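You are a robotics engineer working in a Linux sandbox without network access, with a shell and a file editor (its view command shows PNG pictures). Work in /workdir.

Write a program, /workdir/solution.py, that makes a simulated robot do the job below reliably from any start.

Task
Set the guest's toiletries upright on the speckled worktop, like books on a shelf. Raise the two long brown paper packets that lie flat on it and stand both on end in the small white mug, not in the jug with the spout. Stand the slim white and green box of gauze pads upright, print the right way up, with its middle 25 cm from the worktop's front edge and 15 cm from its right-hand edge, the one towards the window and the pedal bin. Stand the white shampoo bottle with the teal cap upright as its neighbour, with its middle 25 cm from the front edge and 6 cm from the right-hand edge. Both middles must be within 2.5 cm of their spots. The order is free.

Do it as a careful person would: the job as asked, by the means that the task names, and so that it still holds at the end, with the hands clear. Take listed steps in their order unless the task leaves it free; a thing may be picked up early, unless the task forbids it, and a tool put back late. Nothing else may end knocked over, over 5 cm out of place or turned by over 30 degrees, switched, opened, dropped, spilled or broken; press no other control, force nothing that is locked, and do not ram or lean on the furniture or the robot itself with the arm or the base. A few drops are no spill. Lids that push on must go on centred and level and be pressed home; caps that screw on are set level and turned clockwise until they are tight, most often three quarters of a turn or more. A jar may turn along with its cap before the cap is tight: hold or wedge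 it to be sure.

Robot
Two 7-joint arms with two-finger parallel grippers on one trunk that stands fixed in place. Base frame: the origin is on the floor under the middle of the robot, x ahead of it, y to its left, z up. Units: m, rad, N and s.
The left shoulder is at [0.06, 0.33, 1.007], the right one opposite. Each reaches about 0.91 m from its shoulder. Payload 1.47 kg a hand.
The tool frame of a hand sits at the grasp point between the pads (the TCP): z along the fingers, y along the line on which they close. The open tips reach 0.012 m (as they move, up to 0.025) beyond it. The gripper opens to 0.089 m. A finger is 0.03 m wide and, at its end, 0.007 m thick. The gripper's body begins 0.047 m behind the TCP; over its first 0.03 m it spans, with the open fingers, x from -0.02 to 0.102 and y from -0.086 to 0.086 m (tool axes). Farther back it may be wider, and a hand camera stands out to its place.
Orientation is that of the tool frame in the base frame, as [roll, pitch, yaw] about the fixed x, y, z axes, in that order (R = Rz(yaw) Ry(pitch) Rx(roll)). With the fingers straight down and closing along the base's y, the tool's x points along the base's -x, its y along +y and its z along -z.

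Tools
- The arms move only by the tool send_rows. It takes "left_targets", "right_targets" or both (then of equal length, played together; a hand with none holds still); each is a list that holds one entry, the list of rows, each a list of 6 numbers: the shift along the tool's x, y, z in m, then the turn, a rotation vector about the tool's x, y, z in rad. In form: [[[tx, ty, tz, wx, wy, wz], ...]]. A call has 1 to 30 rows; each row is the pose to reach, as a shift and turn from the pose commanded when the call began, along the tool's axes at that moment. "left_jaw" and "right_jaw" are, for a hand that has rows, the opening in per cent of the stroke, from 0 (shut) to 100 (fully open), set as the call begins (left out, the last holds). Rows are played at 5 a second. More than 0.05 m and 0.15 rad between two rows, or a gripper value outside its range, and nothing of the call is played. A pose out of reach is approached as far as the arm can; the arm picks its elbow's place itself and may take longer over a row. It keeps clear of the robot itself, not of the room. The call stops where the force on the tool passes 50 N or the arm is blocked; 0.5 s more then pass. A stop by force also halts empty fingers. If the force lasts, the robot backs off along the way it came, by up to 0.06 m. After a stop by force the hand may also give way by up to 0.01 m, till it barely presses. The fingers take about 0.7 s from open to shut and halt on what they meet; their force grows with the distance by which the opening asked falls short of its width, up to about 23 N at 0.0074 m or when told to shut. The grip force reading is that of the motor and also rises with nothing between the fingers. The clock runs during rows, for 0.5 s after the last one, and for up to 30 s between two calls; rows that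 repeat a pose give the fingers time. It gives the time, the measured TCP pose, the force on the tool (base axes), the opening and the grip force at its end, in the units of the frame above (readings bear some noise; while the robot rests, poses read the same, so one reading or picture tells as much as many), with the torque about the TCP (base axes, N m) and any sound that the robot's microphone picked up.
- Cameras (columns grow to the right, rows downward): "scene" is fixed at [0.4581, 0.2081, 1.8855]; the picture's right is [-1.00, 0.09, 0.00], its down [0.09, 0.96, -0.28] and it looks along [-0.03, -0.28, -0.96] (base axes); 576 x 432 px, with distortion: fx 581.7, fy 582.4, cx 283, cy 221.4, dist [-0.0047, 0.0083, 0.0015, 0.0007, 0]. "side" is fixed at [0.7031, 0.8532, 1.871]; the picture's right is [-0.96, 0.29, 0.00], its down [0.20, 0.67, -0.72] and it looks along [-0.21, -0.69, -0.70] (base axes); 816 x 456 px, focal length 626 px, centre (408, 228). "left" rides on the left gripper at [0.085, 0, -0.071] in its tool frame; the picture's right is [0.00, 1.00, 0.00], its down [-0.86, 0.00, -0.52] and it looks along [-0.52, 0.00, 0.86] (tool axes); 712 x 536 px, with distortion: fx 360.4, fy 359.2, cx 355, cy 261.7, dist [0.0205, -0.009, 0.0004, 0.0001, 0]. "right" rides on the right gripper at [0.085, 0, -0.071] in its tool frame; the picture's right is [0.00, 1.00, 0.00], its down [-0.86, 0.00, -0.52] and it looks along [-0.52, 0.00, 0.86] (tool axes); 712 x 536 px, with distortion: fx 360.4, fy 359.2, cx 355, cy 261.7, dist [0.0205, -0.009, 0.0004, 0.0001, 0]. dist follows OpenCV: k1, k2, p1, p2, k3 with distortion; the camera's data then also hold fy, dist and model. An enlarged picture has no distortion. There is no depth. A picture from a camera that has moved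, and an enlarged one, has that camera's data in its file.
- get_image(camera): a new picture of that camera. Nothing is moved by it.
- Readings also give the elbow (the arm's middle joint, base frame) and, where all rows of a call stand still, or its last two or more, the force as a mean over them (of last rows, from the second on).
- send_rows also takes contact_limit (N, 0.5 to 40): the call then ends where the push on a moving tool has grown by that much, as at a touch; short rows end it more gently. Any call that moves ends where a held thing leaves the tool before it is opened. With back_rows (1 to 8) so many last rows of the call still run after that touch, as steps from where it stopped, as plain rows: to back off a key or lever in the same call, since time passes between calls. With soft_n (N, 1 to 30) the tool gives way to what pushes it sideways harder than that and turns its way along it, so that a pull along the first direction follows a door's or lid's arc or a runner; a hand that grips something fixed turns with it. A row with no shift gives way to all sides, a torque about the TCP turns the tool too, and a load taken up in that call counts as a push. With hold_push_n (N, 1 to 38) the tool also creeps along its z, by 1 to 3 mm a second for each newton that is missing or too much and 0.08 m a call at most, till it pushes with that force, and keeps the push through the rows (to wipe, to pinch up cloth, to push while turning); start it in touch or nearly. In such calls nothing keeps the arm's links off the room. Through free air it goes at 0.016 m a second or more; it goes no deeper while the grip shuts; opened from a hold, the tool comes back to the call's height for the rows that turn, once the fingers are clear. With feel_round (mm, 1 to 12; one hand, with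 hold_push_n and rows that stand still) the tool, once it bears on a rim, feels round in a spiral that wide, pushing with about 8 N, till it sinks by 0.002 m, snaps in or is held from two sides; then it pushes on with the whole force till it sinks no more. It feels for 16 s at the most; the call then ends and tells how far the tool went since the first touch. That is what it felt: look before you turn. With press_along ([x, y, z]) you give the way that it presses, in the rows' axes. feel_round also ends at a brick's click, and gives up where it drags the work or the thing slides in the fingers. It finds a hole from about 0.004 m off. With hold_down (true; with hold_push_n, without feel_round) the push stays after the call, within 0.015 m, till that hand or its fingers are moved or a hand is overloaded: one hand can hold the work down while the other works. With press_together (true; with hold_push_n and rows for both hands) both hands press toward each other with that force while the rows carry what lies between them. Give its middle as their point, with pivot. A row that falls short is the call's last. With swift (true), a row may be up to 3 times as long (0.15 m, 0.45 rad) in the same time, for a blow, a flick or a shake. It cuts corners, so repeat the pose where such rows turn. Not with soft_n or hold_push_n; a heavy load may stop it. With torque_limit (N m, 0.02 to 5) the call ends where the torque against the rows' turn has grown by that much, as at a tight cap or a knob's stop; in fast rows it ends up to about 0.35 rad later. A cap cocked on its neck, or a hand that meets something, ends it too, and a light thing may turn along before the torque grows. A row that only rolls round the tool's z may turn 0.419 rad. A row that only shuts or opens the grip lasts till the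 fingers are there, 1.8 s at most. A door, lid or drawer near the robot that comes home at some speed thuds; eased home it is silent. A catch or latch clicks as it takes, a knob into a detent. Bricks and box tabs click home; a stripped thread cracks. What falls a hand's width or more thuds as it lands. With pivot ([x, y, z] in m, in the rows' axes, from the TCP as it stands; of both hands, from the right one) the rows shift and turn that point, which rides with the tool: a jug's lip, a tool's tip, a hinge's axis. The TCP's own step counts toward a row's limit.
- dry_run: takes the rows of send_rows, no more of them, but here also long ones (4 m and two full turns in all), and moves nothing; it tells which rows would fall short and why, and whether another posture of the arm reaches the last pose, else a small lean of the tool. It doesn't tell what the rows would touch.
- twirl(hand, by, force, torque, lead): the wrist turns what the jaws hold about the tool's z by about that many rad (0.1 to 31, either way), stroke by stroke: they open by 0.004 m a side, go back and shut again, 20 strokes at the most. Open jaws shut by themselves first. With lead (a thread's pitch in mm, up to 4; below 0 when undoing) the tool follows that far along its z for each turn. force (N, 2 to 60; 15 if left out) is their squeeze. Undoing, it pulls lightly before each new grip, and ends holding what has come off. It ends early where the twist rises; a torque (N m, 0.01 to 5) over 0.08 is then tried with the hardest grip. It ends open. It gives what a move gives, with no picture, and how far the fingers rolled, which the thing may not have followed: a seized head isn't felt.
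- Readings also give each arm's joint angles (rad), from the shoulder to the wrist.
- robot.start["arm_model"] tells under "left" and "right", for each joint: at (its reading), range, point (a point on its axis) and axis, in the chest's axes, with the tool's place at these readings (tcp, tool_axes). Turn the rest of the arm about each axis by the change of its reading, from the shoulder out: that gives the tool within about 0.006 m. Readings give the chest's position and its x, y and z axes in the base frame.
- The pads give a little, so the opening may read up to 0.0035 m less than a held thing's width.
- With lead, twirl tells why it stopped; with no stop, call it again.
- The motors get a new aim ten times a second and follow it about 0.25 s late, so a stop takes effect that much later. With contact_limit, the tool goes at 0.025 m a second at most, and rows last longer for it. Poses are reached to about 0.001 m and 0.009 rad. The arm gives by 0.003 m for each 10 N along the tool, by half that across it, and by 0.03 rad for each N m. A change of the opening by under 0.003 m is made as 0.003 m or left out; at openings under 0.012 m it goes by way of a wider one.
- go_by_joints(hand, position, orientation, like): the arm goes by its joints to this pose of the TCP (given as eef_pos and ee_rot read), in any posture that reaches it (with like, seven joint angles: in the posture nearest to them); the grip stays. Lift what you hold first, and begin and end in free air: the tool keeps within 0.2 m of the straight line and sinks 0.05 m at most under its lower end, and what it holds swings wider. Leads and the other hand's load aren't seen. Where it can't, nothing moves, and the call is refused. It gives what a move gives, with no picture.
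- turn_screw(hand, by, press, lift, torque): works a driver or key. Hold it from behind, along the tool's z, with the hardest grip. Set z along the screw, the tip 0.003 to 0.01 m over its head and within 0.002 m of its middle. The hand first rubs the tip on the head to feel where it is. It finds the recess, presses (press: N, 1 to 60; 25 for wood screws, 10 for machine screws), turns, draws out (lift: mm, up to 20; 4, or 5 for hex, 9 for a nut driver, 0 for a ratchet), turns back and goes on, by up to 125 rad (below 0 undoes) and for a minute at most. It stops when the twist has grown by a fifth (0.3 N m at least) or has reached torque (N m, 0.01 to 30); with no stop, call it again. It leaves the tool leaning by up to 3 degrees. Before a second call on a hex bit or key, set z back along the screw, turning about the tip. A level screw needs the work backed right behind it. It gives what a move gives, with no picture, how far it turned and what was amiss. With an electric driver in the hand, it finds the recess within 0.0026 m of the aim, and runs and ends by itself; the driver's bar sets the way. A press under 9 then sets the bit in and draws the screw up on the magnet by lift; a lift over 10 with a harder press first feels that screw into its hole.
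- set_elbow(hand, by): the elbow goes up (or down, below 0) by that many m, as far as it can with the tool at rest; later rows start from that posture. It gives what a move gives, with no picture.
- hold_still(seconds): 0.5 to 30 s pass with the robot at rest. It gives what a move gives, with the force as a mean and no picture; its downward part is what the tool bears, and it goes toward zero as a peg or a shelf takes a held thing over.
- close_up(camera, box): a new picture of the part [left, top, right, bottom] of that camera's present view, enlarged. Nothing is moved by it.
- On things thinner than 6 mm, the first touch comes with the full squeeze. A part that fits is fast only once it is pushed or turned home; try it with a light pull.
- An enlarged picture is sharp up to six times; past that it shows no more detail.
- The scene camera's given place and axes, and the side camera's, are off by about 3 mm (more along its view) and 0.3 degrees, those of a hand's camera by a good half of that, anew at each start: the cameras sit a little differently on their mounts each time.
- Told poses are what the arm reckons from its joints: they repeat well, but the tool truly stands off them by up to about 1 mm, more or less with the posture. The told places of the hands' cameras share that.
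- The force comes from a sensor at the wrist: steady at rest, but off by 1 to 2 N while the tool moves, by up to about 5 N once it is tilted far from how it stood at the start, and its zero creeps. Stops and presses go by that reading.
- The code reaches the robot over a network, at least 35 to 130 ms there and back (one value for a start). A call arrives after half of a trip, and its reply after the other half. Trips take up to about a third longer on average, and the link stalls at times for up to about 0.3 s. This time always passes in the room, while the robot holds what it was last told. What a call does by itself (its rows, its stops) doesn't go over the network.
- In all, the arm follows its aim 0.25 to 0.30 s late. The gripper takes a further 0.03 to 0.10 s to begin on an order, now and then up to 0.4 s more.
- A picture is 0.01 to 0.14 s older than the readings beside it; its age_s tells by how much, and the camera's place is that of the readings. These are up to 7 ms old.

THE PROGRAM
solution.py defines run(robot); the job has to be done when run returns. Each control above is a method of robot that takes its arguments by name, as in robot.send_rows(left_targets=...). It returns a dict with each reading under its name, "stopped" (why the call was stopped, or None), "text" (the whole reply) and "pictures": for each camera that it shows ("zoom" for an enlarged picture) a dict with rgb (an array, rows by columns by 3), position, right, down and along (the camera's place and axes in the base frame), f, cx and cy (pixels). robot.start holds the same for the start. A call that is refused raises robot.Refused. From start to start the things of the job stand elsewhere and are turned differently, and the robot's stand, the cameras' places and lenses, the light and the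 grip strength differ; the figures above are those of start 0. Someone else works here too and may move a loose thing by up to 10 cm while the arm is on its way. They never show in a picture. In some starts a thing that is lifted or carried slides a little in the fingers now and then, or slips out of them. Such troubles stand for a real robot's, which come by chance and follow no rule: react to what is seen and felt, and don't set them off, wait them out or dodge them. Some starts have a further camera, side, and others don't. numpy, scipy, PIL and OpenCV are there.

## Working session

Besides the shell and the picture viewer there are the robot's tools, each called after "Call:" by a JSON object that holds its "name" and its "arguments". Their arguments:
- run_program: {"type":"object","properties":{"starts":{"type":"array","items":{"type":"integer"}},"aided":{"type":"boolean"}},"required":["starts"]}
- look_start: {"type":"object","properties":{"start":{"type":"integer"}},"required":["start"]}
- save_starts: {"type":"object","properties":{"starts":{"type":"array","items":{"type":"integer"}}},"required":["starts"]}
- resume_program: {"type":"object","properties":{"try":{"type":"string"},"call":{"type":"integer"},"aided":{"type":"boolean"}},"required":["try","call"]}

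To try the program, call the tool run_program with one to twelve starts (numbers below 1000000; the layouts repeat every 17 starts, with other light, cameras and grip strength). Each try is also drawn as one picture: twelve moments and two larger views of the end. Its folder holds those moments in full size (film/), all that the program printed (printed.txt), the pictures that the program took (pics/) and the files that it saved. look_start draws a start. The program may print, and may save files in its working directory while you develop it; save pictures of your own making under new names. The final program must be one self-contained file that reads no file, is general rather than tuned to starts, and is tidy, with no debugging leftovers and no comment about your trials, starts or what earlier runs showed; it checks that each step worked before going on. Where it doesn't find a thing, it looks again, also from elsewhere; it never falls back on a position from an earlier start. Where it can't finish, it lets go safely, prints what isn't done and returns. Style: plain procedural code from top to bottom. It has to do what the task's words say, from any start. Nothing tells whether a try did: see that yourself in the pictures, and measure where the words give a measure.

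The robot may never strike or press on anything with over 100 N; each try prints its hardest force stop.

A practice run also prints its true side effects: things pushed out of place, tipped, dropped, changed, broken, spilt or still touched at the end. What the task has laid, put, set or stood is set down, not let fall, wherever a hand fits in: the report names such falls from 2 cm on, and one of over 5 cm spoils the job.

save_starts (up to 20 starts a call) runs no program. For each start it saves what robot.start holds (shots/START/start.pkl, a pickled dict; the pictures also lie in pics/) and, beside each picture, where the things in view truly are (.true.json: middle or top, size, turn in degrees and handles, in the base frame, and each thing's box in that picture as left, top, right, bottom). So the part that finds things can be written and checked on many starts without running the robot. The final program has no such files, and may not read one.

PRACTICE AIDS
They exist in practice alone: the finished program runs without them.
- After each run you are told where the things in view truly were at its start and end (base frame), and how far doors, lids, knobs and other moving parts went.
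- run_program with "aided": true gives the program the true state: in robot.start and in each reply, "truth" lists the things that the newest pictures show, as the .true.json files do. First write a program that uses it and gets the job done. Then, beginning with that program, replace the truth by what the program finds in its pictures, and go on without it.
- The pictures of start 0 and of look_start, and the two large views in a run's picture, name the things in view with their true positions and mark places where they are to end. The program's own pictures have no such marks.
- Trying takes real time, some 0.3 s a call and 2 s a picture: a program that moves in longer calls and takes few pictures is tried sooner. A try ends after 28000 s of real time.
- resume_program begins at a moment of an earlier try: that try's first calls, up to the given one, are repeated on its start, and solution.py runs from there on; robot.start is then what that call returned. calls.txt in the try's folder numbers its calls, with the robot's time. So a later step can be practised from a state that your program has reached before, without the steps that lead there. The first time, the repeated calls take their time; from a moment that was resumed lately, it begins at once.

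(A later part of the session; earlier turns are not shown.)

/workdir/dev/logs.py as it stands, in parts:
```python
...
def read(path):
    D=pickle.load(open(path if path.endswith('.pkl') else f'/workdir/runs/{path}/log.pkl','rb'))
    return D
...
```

```bash
cd /workdir; cat src/p3_plan.py
```

```text
# ---------------------------------------------------------------- planning

# By kind and whether it stands: tilts of the gripper from upright (degrees; above 0 the camera is on its upper
# side), places of the grip along the thing, and how far the TCP stays short of its axis. The best come first.
GRIPS = {
    ("packet", False): ((45, 35, 25, -35, -20, 10, 0), (0.025, 0.04, 0.055, 0.075), (0,)),
    ("packet", True): ((45, -45, 60, -60, 25, -25), (0.06, 0.04, 0.075), (0,)),
    ("box", True): ((0, 20, -20, 40), (0.028,), (0, 0.012)),
    ("box", False): ((45, 35, 25, -45, -25, 0), (0.01, 0.025, -0.025), (0,)),
    ("bottle", True): ((60, -45, 70, -55, 50), (0.02, 0.028), (0.013,)),
    ("bottle", False): ((35, 45, 20, -35, -20, 0), (-0.01, 0.01, -0.04), (0,)),
}
# Where a packet's foot goes, from the mug's axis, and its lean in degrees; above 0 is away from the hand.
FEET = ((0.0265, 1.8), (-0.0265, -1.8), (-0.02, 8), (0, 10))
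PLAY = {"packet": 0.013, "box": 0.016, "bottle": 0.02}  # between each open finger and the thing
FREE_HEIGHT = 0.24                                       # over the worktop, above all that stands on it
NEAT = 0.7                                               # places that cost more are a last resort
HALF_TURNS = [pose((0, 0, 0), np.diag(signs)) for signs in ((1, 1, 1), (-1, -1, 1), (1, -1, -1), (-1, 1, -1))]


def other_hand(hand):
    return HANDS[1 - HANDS.index(hand)]


def solids_of(S, names):
    return [(S["things"][name], solid) for name in names for solid in SOLIDS[kind_of(name)]]


def worktop(S):
    return [(S["top"], solid) for solid in FURNITURE]


def obstacles(S, *but):
    """All that must not be touched, bar the worktop itself and the things named."""
    return ([(S["top"], solid) for solid in KEEP_OUT] + [(np.eye(4), solid) for solid in STAND]
            + solids_of(S, [name for name in S["things"] if name not in but]))


def arm_gap(S, hand, trail, solids):
    """Least distance of an arm, along a trail of joint angles, to the solids and to the robot itself."""
    arm, other, palm = S["arm"][hand], robot_spheres(S, other_hand(hand)), hand_spheres(STROKE)[::2]
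    centres, moving, upper = arm_centres(arm, trail), arm["link"] > 0, arm["link"] < 4
    palms = apply(tool_at(arm, trail), palm[:, :3])
    whole, radii = np.concatenate([centres, palms], 1), np.r_[arm["radii"], palm[:, 3]]
    to_other = (cdist(whole.reshape(-1, 3), other[:, :3]) - other[:, 3]).min(1).reshape(len(trail), -1) - radii
    to_own = (np.linalg.norm(palms[:, :, None] - centres[:, None, upper], axis=-1) - arm["radii"][upper]).min(2)
    return min(gaps(centres[:, moving], arm["radii"][moving], solids).min(), to_other.min() - 0.02,
               (to_own - palm[:, 3]).min())


def arm_trail(S, hand, joints, path, *held):
    """The joint angles along a path, or None if the arm cannot follow it or comes too near to something."""
    trail = follow(S["arm"][hand], joints, path)
    if trail is None or arm_gap(S, hand, trail[::-2], obstacles(S, *held) + worktop(S)) < 0.02:
        return None
    return trail


def free_gap(S, hand, corners):
    """Least distance of arm and hand to the room and to the space over the worktop, on a way by the joints."""
    trail = np.concatenate([np.linspace(a, b, int(np.abs(b - a).max() / 0.08) + 2)
                            for a, b in zip(corners, corners[1:])])
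    solids = obstacles(S) + [(S["top"], (-0.01, 0.55, -0.01, 1.0, -0.8, FREE_HEIGHT - 0.03, 0))]
    return min(arm_gap(S, hand, trail, solids),
               gap_along(tool_at(S["arm"][hand], trail), hand_spheres(STROKE)[::2], solids))


def route(S, hand, goal):
    """Joint angles to pass on a clear way from the present posture to another, or None."""
    begin, dice = joints_of(S, hand), np.random.default_rng(0)
    wanted = min(0.035, max(free_gap(S, hand, [goal, goal]), 0.02) - 0.002, free_gap(S, hand, [begin, begin]) - 0.002)
    if free_gap(S, hand, [begin, goal]) > wanted:
        return [goal]
    for spread in np.linspace(0.1, 0.6, 60):
        via = np.clip((begin + goal) / 2 + spread * dice.normal(size=7), *S["arm"][hand]["limits"].T)
        if free_gap(S, hand, [via, via]) > wanted and free_gap(S, hand, [begin, via, goal]) > wanted:
            return [via, goal]
    return None


def strain(S, hand, tool):
    """A rough cost of a tool pose: low where the hand points away from the shoulder at an easy distance."""
    reach = tool[..., :3, 3] - 0.2 * tool[..., :3, 2] - S["arm"][hand]["points"][0]
    away = np.sum(unit(reach[..., :2]) * tool[..., :2, 2], -1)
    distance = np.linalg.norm(reach, axis=-1)
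    return 0.3 * np.maximum(0.3 - away, 0) + np.maximum(-away, 0) + 8 * np.maximum(np.abs(distance - 0.45) - 0.1, 0)


def grasps(S, name):
    """Ways to take a thing as it rests, each with its cost, the thing's pose, the TCP's pose on it and the width."""
    kind = kind_of(name)
    for T in [S["things"][name] @ flip for flip in HALF_TURNS[:4 if kind == "packet" else 1]]:
        stands = abs(T[2, 2]) > 0.7
        if T[2, 2] < -0.7 or (kind == "packet" and T[2, 1] > 0.7):
            continue
        across = 0 if abs(T[2, 1]) > 0.7 or (kind == "packet" and stands) else 1
        width = SIZE[kind][across]
        tilts, offsets, shorts = GRIPS[kind, stands]
        for sign, tilt, offset, short in itertools.product((1, -1), tilts, offsets, shorts):
            closing, angle = sign * T[:3, across], np.radians(tilt)
            down = unit(closing * closing[2] - Z)
            forward = down * np.cos(angle) + np.cross(closing, down) * np.sin(angle)
            if forward @ T[:3, 2] > 0.01 and kind == "packet":
                continue
            point = T[:3, 3] + offset * T[:3, 2]
            lowest = point[2] + tip_reach(width) * forward[2] - 0.015 * abs(np.sin(angle)) - 0.02 * abs(closing[2])
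            back = max(short, (lowest - S["top"][2, 3] - 0.001) / forward[2])
            tool = pose(point - back * forward, axes(forward, np.cross(closing, forward)))
            cost = 0.15 * tilts.index(tilt) + 0.25 * offsets.index(offset) + 0.15 * shorts.index(short)
            yield {"cost": cost, "thing": T, "on": np.linalg.inv(T) @ tool, "width": width, "stands": stands}


def open_width(name, grasp):
    return min(grasp["width"] + 2 * PLAY[kind_of(name)], STROKE)


def way_out(S, tool, backwards):
    """Three poses: one above all things, one just clear of the thing at the tool, and the tool's own."""
    near = shifted(tool, -0.07 * tool[:3, 2] if backwards else 0.06 * Z)
    palm = hand_spheres(STROKE)
    lowest = (apply(near, palm[:, :3])[:, 2] - palm[:, 3]).min()
    return [shifted(near, max(S["top"][2, 3] + FREE_HEIGHT - lowest, 0.01) * Z), near, tool]


def hand_fits(S, name, thing, path, opening, margin):
    """Whether the open hand keeps clear on a path to or from a thing, which only the fingers may come close to."""
    own = [(thing, solid) for solid in SOLIDS[kind_of(name)]]
    return (gap_along(path, hand_spheres(opening), obstacles(S, name)) > margin
            and gap_along(path, palm_spheres(opening), own) > 0.002
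            and gap_along(path[[0, -1]], palm_spheres(opening), worktop(S)) > 0.006)


def in_mug(S, name):
    """Whether a packet stands on end in the mug: it passes through the opening and reaches well down."""
    if name not in S["things"] or "mug" not in S["things"]:
        return False
    T = np.linalg.inv(S["things"]["mug"]) @ S["things"][name]
    if abs(T[2, 2]) < 0.7:
        return False
    at_rim = T[:3, 3] + (SIZE["mug"][2] / 2 - T[2, 3]) / T[2, 2] * T[:3, 2]
    return np.hypot(*at_rim[:2]) < MUG_BORE + 0.005 and T[2, 3] - half_height(name, T) < 0


def spot_of(S, name):
    return apply(S["top"], [(*SPOTS[name], SIZE[name][2] / 2)])[0]


def is_done(S, name):
    if name in PACKETS or name not in S["things"]:
        return in_mug(S, name)
    return S["things"][name][2, 2] > 0.99 and np.linalg.norm(S["things"][name][:3, 3] - spot_of(S, name)) < 0.018


def final_places(S, name):
    """Poses in which a thing is where it belongs, each with a cost."""
    if name in SPOTS:
        shifts = [np.zeros(3)] + list(0.013 * heading(np.arange(6) * np.pi / 3))
        return [(40 * np.linalg.norm(shift) + 1.5 * abs(np.sin(yaw)),
                 pose(spot_of(S, name) + shift, S["top"][:3, :3] @ turn(yaw * Z)))
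                for shift in shifts for yaw in np.arange(12) * np.pi / 6]
    if "mug" not in S["things"]:
        return []
    floor = mug_floor(S["things"]["mug"])
    inside = [S["things"][other] for other in PACKETS if other != name and in_mug(S, other)]
    first = np.arctan2(inside[0][1, 0], inside[0][0, 0]) if inside else 0
    feet, places = FEET if inside else FEET[:1], []
    for yaw, (rank, (foot, lean)) in itertools.product(first + np.arange(24) * np.pi / 12, enumerate(feet)):
        facing = turn(yaw * Z)
        leaning = facing @ turn(-np.radians(lean) * X)
        places.append((0.5 * max(rank - 1, 0) + 0.4 * (1 - facing[0, 1]),
                       pose(floor + foot * facing[:, 1] + SIZE["packet"][2] / 2 * leaning[:, 2], leaning)))
    return places


def spare_places(S, name):
    """Poses in which a thing is clear of all others and their spots, each with a cost.

    It rests there as it does now. A lying thing is easiest to raise when its top points at the robot.
    """
    spots = [(pose(spot_of(S, other)), SOLIDS[other][0]) for other in SPOTS if other != name]
    solids, body, places = obstacles(S, name) + spots, thing_spheres(name), []
    rest = max((RESTS[way] for way in WAYS_TO_REST[kind_of(name)] if way in RESTS),
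               key=lambda rotation: abs(rotation[2] @ S["things"][name][2, :3]))
    for u, v, yaw in grid(np.arange(0.06, 0.39, 0.04), np.arange(0.06, 0.44, 0.04), np.arange(8) * np.pi / 4):
        T = S["top"] @ pose((u, v, half_height(name, pose(Z, rest))), turn(yaw * Z) @ rest)
        room = gap_along(T, body, solids)
        if room > 0.015 and local(S["top"], apply(T, body[:, :3]))[:, :2].min() > 0.03:
            places.append((2 * T[0, 2] - 30 * min(room, 0.08), T))
    return sorted(places, key=lambda place: place[0])[:80]


def into_mug(name, place):
    return name in PACKETS and place[2, 2] > 0.7


def over(S, name, place):
    """The shift from a place to where a thing is brought before it is lowered. A packet enters near the mug's axis."""
    if not into_mug(name, place):
        return 0.03 * Z
    foot = place[:3, 3] - SIZE["packet"][2] / 2 * place[:3, 2]
    return 0.13 * Z + 0.85 * (mug_floor(S["things"]["mug"]) - foot)


def place_fits(S, name, place, margin):
    """Whether a thing can be lowered into a place. Deep in the mug, a packet pushes the other's foot aside."""
    path = pose(place[:3, 3] + np.linspace(0, 1, 6)[:, None] * over(S, name, place), place[:3, :3])
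    body = thing_spheres(name)
    if not into_mug(name, place):
        return gap_along(path, body, obstacles(S, name)) > margin
    points = apply(path, body[:, :3])
    room = gaps(points, body[:, 3], obstacles(S, name, "mug"))
    return room[points[..., 2] > mug_floor(S["things"]["mug"])[2] + 0.06].min() > (margin - 0.007) / 2


def carry_paths(S, name, thing, place, on, long_way):
    """Paths of the TCP that bring a held thing over a place, the lowest and straightest first."""
    floor = S["top"][2, 3]
    above = shifted(place, over(S, name, place))
    sideways = unit(np.cross(Z, place[:3, 3] - thing[:3, 3]))
    for lift, bow in itertools.product((0.03, 0.08, 0.14, 0.24), (0, 0.07, -0.07, 0.14, -0.14)):
        begin, end = (at_height(T, max(T[2, 3], floor + lift + half_height(name, T))) @ on for T in (thing, above))
        across = line(begin, end, long_way=long_way, least=round(120 * abs(bow)))
        across[:, :3, 3] += bow * np.sin(np.linspace(0, np.pi, len(across) + 1)[1:, None]) * sideways
        yield np.concatenate([line(thing @ on, begin), across, line(end, above @ on)])


def carry_fits(S, name, path, on, width, margin):
    """Whether the hand and what it holds, even if that sags, keep clear on a path and stay over the worktop.

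    A thing that starts close to another has to draw away from it, and one that starts inside has to rise first.
    """
    things, body, solids = path @ np.linalg.inv(on), thing_spheres(name), obstacles(S, name)
    over_top = local(S["top"], things[:, :3, 3])[:, :2]
    if np.any(over_top < np.minimum(over_top[0] - 0.005, 0.05)):
        return False
    plan_view, palm = apply(things, body[:, :3])[..., :2], hand_spheres(width)
    travel = np.linalg.norm(plan_view - plan_view[0], axis=-1).max(1)
    sagged = pose(-0.02 * Z) @ things
    for poses, spheres, near in ((things, body, worktop(S)), (sagged, body, solids), (path, palm, solids)):
        room = gaps(apply(poses, spheres[:, :3]), spheres[:, 3], near).min(1)
        at_first = np.where(travel < 0.002, room[0], max(room[0], -0.005))
        if np.any(room < np.minimum(margin + 0.005, at_first - 0.003 + 0.2 * travel)):
            return False
    return True


def plan_put(S, hand, name, grasp, thing, joints, place, margin, effort):
    """A path that carries a held thing over a place, if the arm can also set it down there and withdraw."""
    down = way_out(S, place @ grasp["on"], True)[::-1]
    for long_way in (False, True) if apart(thing, place)[1] > 1.5 else (False,):
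        paths = (path for path in carry_paths(S, name, thing, place, grasp["on"], long_way)
                 if carry_fits(S, name, path, grasp["on"], grasp["width"], margin))
        for path in itertools.islice(paths, effort):
            if arm_trail(S, hand, joints, np.concatenate([path, through([path[-1]] + down)]), name) is not None:
                return path
    return None


def release_fits(S, name, grasp, place, margin):
    """Whether the hand has room to lower a thing into a place, open and withdraw."""
    tool = place @ grasp["on"]
    lowering = through([shifted(tool, over(S, name, place)), tool])
    return (gap_along(lowering, hand_spheres(grasp["width"]), obstacles(S, name)) > margin / 2
            and hand_fits(S, name, place, through(way_out(S, tool, True), 0.015), open_width(name, grasp), margin / 2))


def put_costs(S, hand, grasp, thing, places):
    poses = np.array([place for _, place in places])
    spin = Rotation.from_matrix(thing[:3, :3].T @ poses[:, :3, :3]).magnitude()
    return np.array([cost for cost, _ in places]) + 0.15 * spin + strain(S, hand, poses @ grasp["on"])


def plan_move(S, name, places, margin):
    """The cheapest way found to bring a thing to one of the places, or None."""
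    places = [(cost, place) for cost, place in places if place_fits(S, name, place, margin)]
    options = []
    for grasp in grasps(S, name) if places else ():
        corners = way_out(S, grasp["thing"] @ grasp["on"], grasp["stands"])
        if hand_fits(S, name, grasp["thing"], through(corners, 0.015), open_width(name, grasp), margin):
            options += [(grasp["cost"] + strain(S, hand, corners[-1])
                         + put_costs(S, hand, grasp, grasp["thing"], places).min(), hand, grasp, corners)
                        for hand in HANDS]
    for _, hand, grasp, corners in sorted(options, key=lambda option: option[0])[:40]:
        for hover in postures(S["arm"][hand], corners[0]):
            trail = arm_trail(S, hand, hover, through(corners))
            if trail is None or free_gap(S, hand, [hover, hover]) < 0.02:
                continue
            put = choose_place(S, hand, name, grasp, grasp["thing"], trail[-1], places, margin, 1)
            way = put and route(S, hand, hover)
            if way:
                return {"name": name, "hand": hand, "grasp": grasp, "route": way, "place": put[0], "spare": False}
    return None


def choose_place(S, hand, name, grasp, thing, joints, places, margin, effort):
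    """The cheapest of the places that a held thing can be brought to and the path to it, or None."""
    ranked = (places[i][1] for i in np.argsort(put_costs(S, hand, grasp, thing, places)))
    for place in itertools.islice((T for T in ranked if release_fits(S, name, grasp, T, margin)), 3 * effort):
        path = plan_put(S, hand, name, grasp, thing, joints, place, margin, effort)
        if path is not None:
            return place, path
    return None


def direct_move(S, names):
    """A move that brings one of the things to where it belongs, by a neat and roomy way if there is one."""
    for (margin, dearest), name in itertools.product(((0.012, NEAT), (0.012, np.inf), (0.004, np.inf)), names):
        plan = plan_move(S, name, [place for place in final_places(S, name) if place[0] < dearest], margin)
        if plan:
            return plan
    return None


def spare_move(S, stuck):
    """A move that puts aside one of the things that are stuck, or something near them or their places."""
    ends = [T[:3, 3] for name in stuck for _, place in final_places(S, name)[:1] for T in (S["things"][name], place)]
    distances = {name: cdist([T[:3, 3]], ends).min() for name, T in S["things"].items()
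                 if ends and name in TO_DO and name not in S["aside"] and not in_mug(S, name)}
    for name, margin in itertools.product(sorted(distances, key=distances.get), (0.012, 0.004, 0.001)):
        plan = distances[name] < 0.2 and plan_move(S, name, spare_places(S, name), margin)
        if plan:
            return {**plan, "spare": True}
    return None


def next_move(S):
    """The next move towards the end, or None.

    What has slipped out and fallen into its place is first set down afresh. What was put aside is fetched back last.
    """
    plan = direct_move(S, [name for name in TO_DO if S["fell"][name] and is_done(S, name) and S["tries"][name] < 5])
    waiting = sorted((name for name in TO_DO if name in S["things"] and not is_done(S, name)), key=S["tries"].get)
    groups = [[name for name in waiting if name not in S["aside"]]] + [[name] for name in S["aside"] if name in waiting]
    for names in groups:
        plan = plan or direct_move(S, names) or spare_move(S, names)
    return plan


# By hand: where its camera stands and what it looks at (worktop frame), and the heading of the picture's top.
# The first is the hand's post, from which it watches while the other works.
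VIEWPOINTS = {
    "left": [((0.03, 0.7, 0.55), (0.22, 0.2, 0.09), -68), ((0.12, 0.4, 0.55), (0.23, 0.33, 0), 0),
             ((0.25, 0.45, 0.5), (0.2, 0.25, 0), -60), ((-0.02, 0.3, 0.48), (0.2, 0.3, 0), 0)],
    "right": [((0.08, -0.13, 0.5), (0.23, 0.25, 0.13), 58), ((0.13, 0.05, 0.52), (0.23, 0.15, 0), 0),
              ((0.25, 0.0, 0.48), (0.2, 0.2, 0), 45), ((0.05, 0.12, 0.46), (0.2, 0.15, 0), 0)],
}


def viewpoint_postures(S, hand, index):
    """Postures for a viewpoint, the roomiest and nearest first. The target shows above the open fingers."""
    eye, target, top = VIEWPOINTS[hand][index]
    rotation = axes(np.subtract(target, eye), heading(np.radians(top))) @ turn(np.radians(18) * Y)
    tool = S["top"] @ pose(eye - rotation @ CAMERA_PLACE, rotation)
    return sorted(postures(S["arm"][hand], tool),
                  key=lambda joints: abs(joints[2]) - 30 * min(free_gap(S, hand, [joints, joints]), 0.06))
```

```bash
cd /workdir; cat src/p4_act.py; cat dev/build.py
```

```text
# ---------------------------------------------------------------- moving

def send(S, hand, path, **options):
    """Take the TCP through the poses of a path. Returns why it stopped short, or None."""
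    path = through([tool_of(S, hand), *path], 0.04)
    for first in range(0, len(path), 28):
        steps = np.linalg.inv(tool_of(S, hand)) @ path[first:first + 28]
        rows = np.c_[steps[:, :3, 3], Rotation.from_matrix(steps[:, :3, :3]).as_rotvec()]
        try:
            S["now"] = S["robot"].send_rows(**{hand + "_targets": [rows.tolist()]}, **options)
        except S["robot"].Refused:
            return "refused"
        if S["now"]["stopped"]:
            return S["now"]["stopped"]
    return None


def set_jaws(S, hand, opening):
    S["now"] = S["robot"].send_rows(**{hand + "_targets": [[[0.0] * 6] * 4],
                                       hand + "_jaw": float(min(100 * opening / STROKE, 100))})


def go(S, hand, corners):
    """Take an arm through a list of postures, in legs short enough to keep to the planned way."""
    for corner in corners:
        begin = joints_of(S, hand)
        legs = int(np.abs((corner - begin) * (1, 1, 1, 1, 0.7, 1, 0.3)).max() / 0.9) + 1
        for joints in np.linspace(begin, corner, legs + 1)[1:]:
            tool = tool_at(S["arm"][hand], joints)
            try:
                S["now"] = S["robot"].go_by_joints(
                    hand=hand, position=tool[:3, 3].tolist(), like=joints.tolist(),
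                    orientation=Rotation.from_matrix(tool[:3, :3]).as_euler("xyz").tolist())
            except S["robot"].Refused:
                return False
            if S["now"]["stopped"]:
                return False
    return True


def go_to_viewpoint(S, hand, index):
    for joints in viewpoint_postures(S, hand, index):
        way = route(S, hand, joints)
        if way and go(S, hand, way):
            return True
    return False


def withdraw(S, hand, backwards):
    """Take the empty hand up above all things, by the freer of two ways."""
    ways = [through(way_out(S, tool_of(S, hand), back)[::-1], 0.015) for back in (backwards, not backwards)]
    palm = hand_spheres(S["now"][hand + "_opening"])
    merits = [min(gap_along(way[2:], palm, obstacles(S)), 0) - (arm_trail(S, hand, joints_of(S, hand), way) is None)
              for way in ways]
    send(S, hand, ways[int(merits[1] > merits[0] + 0.004)])
    set_jaws(S, hand, STROKE)


def lower(S, hand, goal):
    """Go to a pose, slowly at the end, and stop at a touch. Returns whether there was one."""
    tool = tool_of(S, hand)
    last = shifted(goal, unit(tool[:3, 3] - goal[:3, 3]) * min(0.012, apart(tool, goal)[0] / 2))
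    return bool(send(S, hand, np.concatenate([line(tool, last, 0.006), line(last, goal, 0.002)]), contact_limit=3))


# ---------------------------------------------------------------- the job

SQUEEZE = {"packet": 0.0053, "box": 0.0047, "bottle": 0.012}  # how far the jaws are set under a thing's width


def watch(S, hand):
    """Look with both cameras while a hand works, and follow what has moved. Returns what is not to be seen.

    The other hand looks for a thing that has vanished from further viewpoints.
    """
    views, observer = [take_view(S, side) for side in HANDS], other_hand(hand)
    gone = follow_things(S, views)
    if gone:
        for index in (2, 3):
            if gone and go_to_viewpoint(S, observer, index):
                views.append(take_view(S, observer))
                gone = follow_things(S, views)
        go_to_viewpoint(S, observer, 0)
    return gone


def survey(S, first_hand, thorough):
    """Look the worktop over from several sides and end with both hands at their posts.

    Of two packets that were stood in the mug, one may be hidden there by the other from all sides.
    """
    views, both_stood = [], all(in_mug(S, name) for name in PACKETS)
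    for indices in ((1, 0), (3, 2, 0)):
        for hand, index in itertools.product((first_hand, other_hand(first_hand)), indices):
            if go_to_viewpoint(S, hand, index) and (index or len(indices) == 2):
                views.append(take_view(S, hand))
        S["top found"] = S["top found"] or find_worktop(S, views)
        if S["top found"]:
            find_things(S, views)
        if len(S["things"]) == len(THINGS) and not thorough:
            return
    if both_stood and in_mug(S, PACKETS[0]):
        S["things"].setdefault(PACKETS[1], S["things"][PACKETS[0]])


def holds(S, hand, name, width):
    return -SQUEEZE[kind_of(name)] + 0.0015 < S["now"][hand + "_opening"] - width < 0.006


def take(S, plan):
    """Bring the hand to a thing in stages, with a look before each, and grip it. True if it is held."""
    name, hand, grasp = plan["name"], plan["hand"], plan["grasp"]
    S["things"][name] = grasp["thing"]
    opening = open_width(name, grasp)
    set_jaws(S, hand, opening)
    for stage in (1, 2, 3):
        gone = watch(S, hand)
        if name in gone or (gone and S["tries"][name] < 3):
            return False
        corners = way_out(S, S["things"][name] @ grasp["on"], grasp["stands"])
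        distance, angle = apart(tool_of(S, hand), corners[stage - 1])
        if distance > (0.04, 0.02, 0.008)[stage - 1] or angle > (0.4, 0.25, 0.25)[stage - 1]:
            return False
        if stage == 3:
            break
        path = through([tool_of(S, hand)] + corners[1:], 0.015)
        if (not hand_fits(S, name, S["things"][name], path, opening, 0.001)
                or arm_trail(S, hand, joints_of(S, hand), path) is None):
            return False
        if send(S, hand, line(tool_of(S, hand), corners[1], 0.015)):
            return False
        if stage == 2 and lower(S, hand, corners[2]) and apart(tool_of(S, hand), corners[2])[0] > 0.003:
            return False
    set_jaws(S, hand, grasp["width"] - SQUEEZE[kind_of(name)])
    return holds(S, hand, name, grasp["width"])


def set_down(S, hand, tool):
    """Lower a held thing till it bears, at most a little below the tool pose given. Returns whether it does."""
    return lower(S, hand, shifted(tool, -0.004 * Z)) or lower(S, hand, shifted(tool, -0.014 * Z))


def look_at_held(S, grasp):
    """Watch the held thing and note how it sits in the fingers now. Returns what is not to be seen."""
    name, hand = S["held"]
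    S["things"][name] = tool_of(S, hand) @ np.linalg.inv(grasp["on"])
    gone = watch(S, hand)
    grasp["on"] = np.linalg.inv(S["things"][name]) @ tool_of(S, hand)
    return gone


def find_place(S, grasp, spare):
    """A place for the held thing and the path to it, or None. With spare, any free place will do."""
    name, hand = S["held"]
    places = spare_places(S, name) if spare else final_places(S, name)
    for margin, dearest in ((0.012, NEAT), (0.006, NEAT), (0.012, np.inf), (0.004, np.inf), (0, np.inf)):
        free = [(cost, place) for cost, place in places if cost < dearest and place_fits(S, name, place, margin)]
        found = free and choose_place(S, hand, name, grasp, S["things"][name], joints_of(S, hand), free, margin, 4)
        if found:
            return found
    return None


def stands_well(S, name, place, slack):
    """Whether a held thing that has touched down stands in its place, so that it may be let go."""
    T = S["things"][name]
    bottom = T[2, 3] - half_height(name, T)
    if into_mug(name, place):
        return in_mug(S, name) and bottom - mug_floor(S["things"]["mug"])[2] < 2 * slack
    return bottom - S["top"][2, 3] < slack and apart(T, place)[1] < 0.2 and place_fits(S, name, place, -0.004)


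def put(S, plan):
    """Carry a held thing to its place, watching both, and lower it till it bears. False if it is lost on the way."""
    name, hand, grasp = plan["name"], plan["hand"], dict(plan["grasp"])
    S["held"] = (name, hand)
    send(S, hand, line(tool_of(S, hand), shifted(tool_of(S, hand), 0.03 * Z), 0.008))
    for attempt in range(12):
        if not holds(S, hand, name, grasp["width"]):
            return False
        gone = look_at_held(S, grasp)
        spare = plan["spare"] or attempt > 7 or (name in PACKETS and "mug" in gone)
        found = (not spare and find_place(S, grasp, False)) or find_place(S, grasp, True)
        if not found:
            break
        place, path = found
        distance, angle = apart(tool_of(S, hand), path[-1])
        if send(S, hand, path) or distance > 0.02 or angle > 0.15:
            continue
        touched = set_down(S, hand, place @ grasp["on"])
        if not holds(S, hand, name, grasp["width"]):
            return False
        gone = look_at_held(S, grasp)
        lost_mug = into_mug(name, place) and "mug" in gone
        if touched and not lost_mug and stands_well(S, name, place, 0.008 + 0.002 * attempt):
            if into_mug(name, place):
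                send(S, hand, [shifted(tool_of(S, hand), 0.001 * Z)])  # so that it is not let go under load
            return True
        send(S, hand, line(tool_of(S, hand), path[-1], 0.01))
    thing = tool_of(S, hand) @ np.linalg.inv(grasp["on"])
    return set_down(S, hand, at_height(thing, S["top"][2, 3] + half_height(name, thing)) @ grasp["on"])


def carry_out(S, plan):
    name, hand, grasp = plan["name"], plan["hand"], plan["grasp"]
    if not go(S, hand, plan["route"]):
        return
    taken = take(S, plan)
    if taken:
        S["fell"][name] = not put(S, plan)
        S["aside"] += [name] * plan["spare"]
    S["held"] = None
    set_jaws(S, hand, open_width(name, grasp))
    withdraw(S, hand, taken or grasp["stands"])


def run(robot):
    S = {"robot": robot, "now": robot.start, "arm": {hand: make_arm(robot.start, hand) for hand in HANDS},
         "top": pose((0.31, -WORKTOP_WIDTH / 2, WORKTOP_HEIGHT)), "top found": False, "things": {}, "held": None,
         "white": dict.fromkeys(HANDS, (0, 0)), "tries": dict.fromkeys(TO_DO, 0),
         "fell": dict.fromkeys(TO_DO, False), "aside": []}
    hand, stuck = HANDS[0], 0
    for moves_left in range(16, -1, -1):
        survey(S, hand, stuck > 0)
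        left = [name for name in TO_DO if not is_done(S, name)]
        plan = moves_left and next_move(S)
        stuck = 0 if plan else stuck + 1
        if plan:
            hand = plan["hand"]
            S["tries"][plan["name"]] += 1
            carry_out(S, plan)
        elif not left or stuck > 2:
            break
    print("Not done: " + ", ".join(left) if left else "Both packets stand in the mug, box and bottle on their spots.")
import sys,os
W='/workdir/'
def text(parts): return ''.join(open(W+'src/'+p).read() for p in parts if os.path.exists(W+'src/'+p))
PARTS=['p1_base.py','p2_vision.py','p3_plan.py','p4_act.py']
def module(parts=PARTS):
    import types
    open(W+'dev/_m.py','w').write(text(parts))
    sys.path.insert(0,W+'dev'); import _m; return _m
if __name__=='__main__':
    extra=''.join('\n\n'+open(W+'dev/'+a).read() for a in sys.argv[1:])
    open(W+'solution.py','w').write(text(PARTS)+extra)
```

```bash
cd /workdir/dev; python build.py; cd ..; awk 'length>120' solution.py | wc -l; python -m pyflakes solution.py 2>&1 | head; python -c "import ast;ast.parse(open('solution.py').read())"; tail -5 solution.py; grep -n "print\|open(" solution.py; ls; cp solution.py dev/final_candidate_1.py
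```

```text
0
python3.13: No module named pyflakes
            S["tries"][plan["name"]] += 1
            carry_out(S, plan)
        elif not left or stuck > 2:
            break
    print("Not done: " + ", ".join(left) if left else "Both packets stand in the mug, box and bottle on their spots.")
441:    printed = cv2.morphologyEx(cv2.GaussianBlur(leafy - 0.2 * np.abs(warm), (0, 0), 1.2), cv2.MORPH_TOPHAT,
447:        np.clip((printed - 0.018) / 0.035, 0, 2)]).astype(np.float32)
1330:    print("Not done: " + ", ".join(left) if left else "Both packets stand in the mug, box and bottle on their spots.")
dev
pics
runs
shots
solution.py
src
src_bak_0840
start0
```

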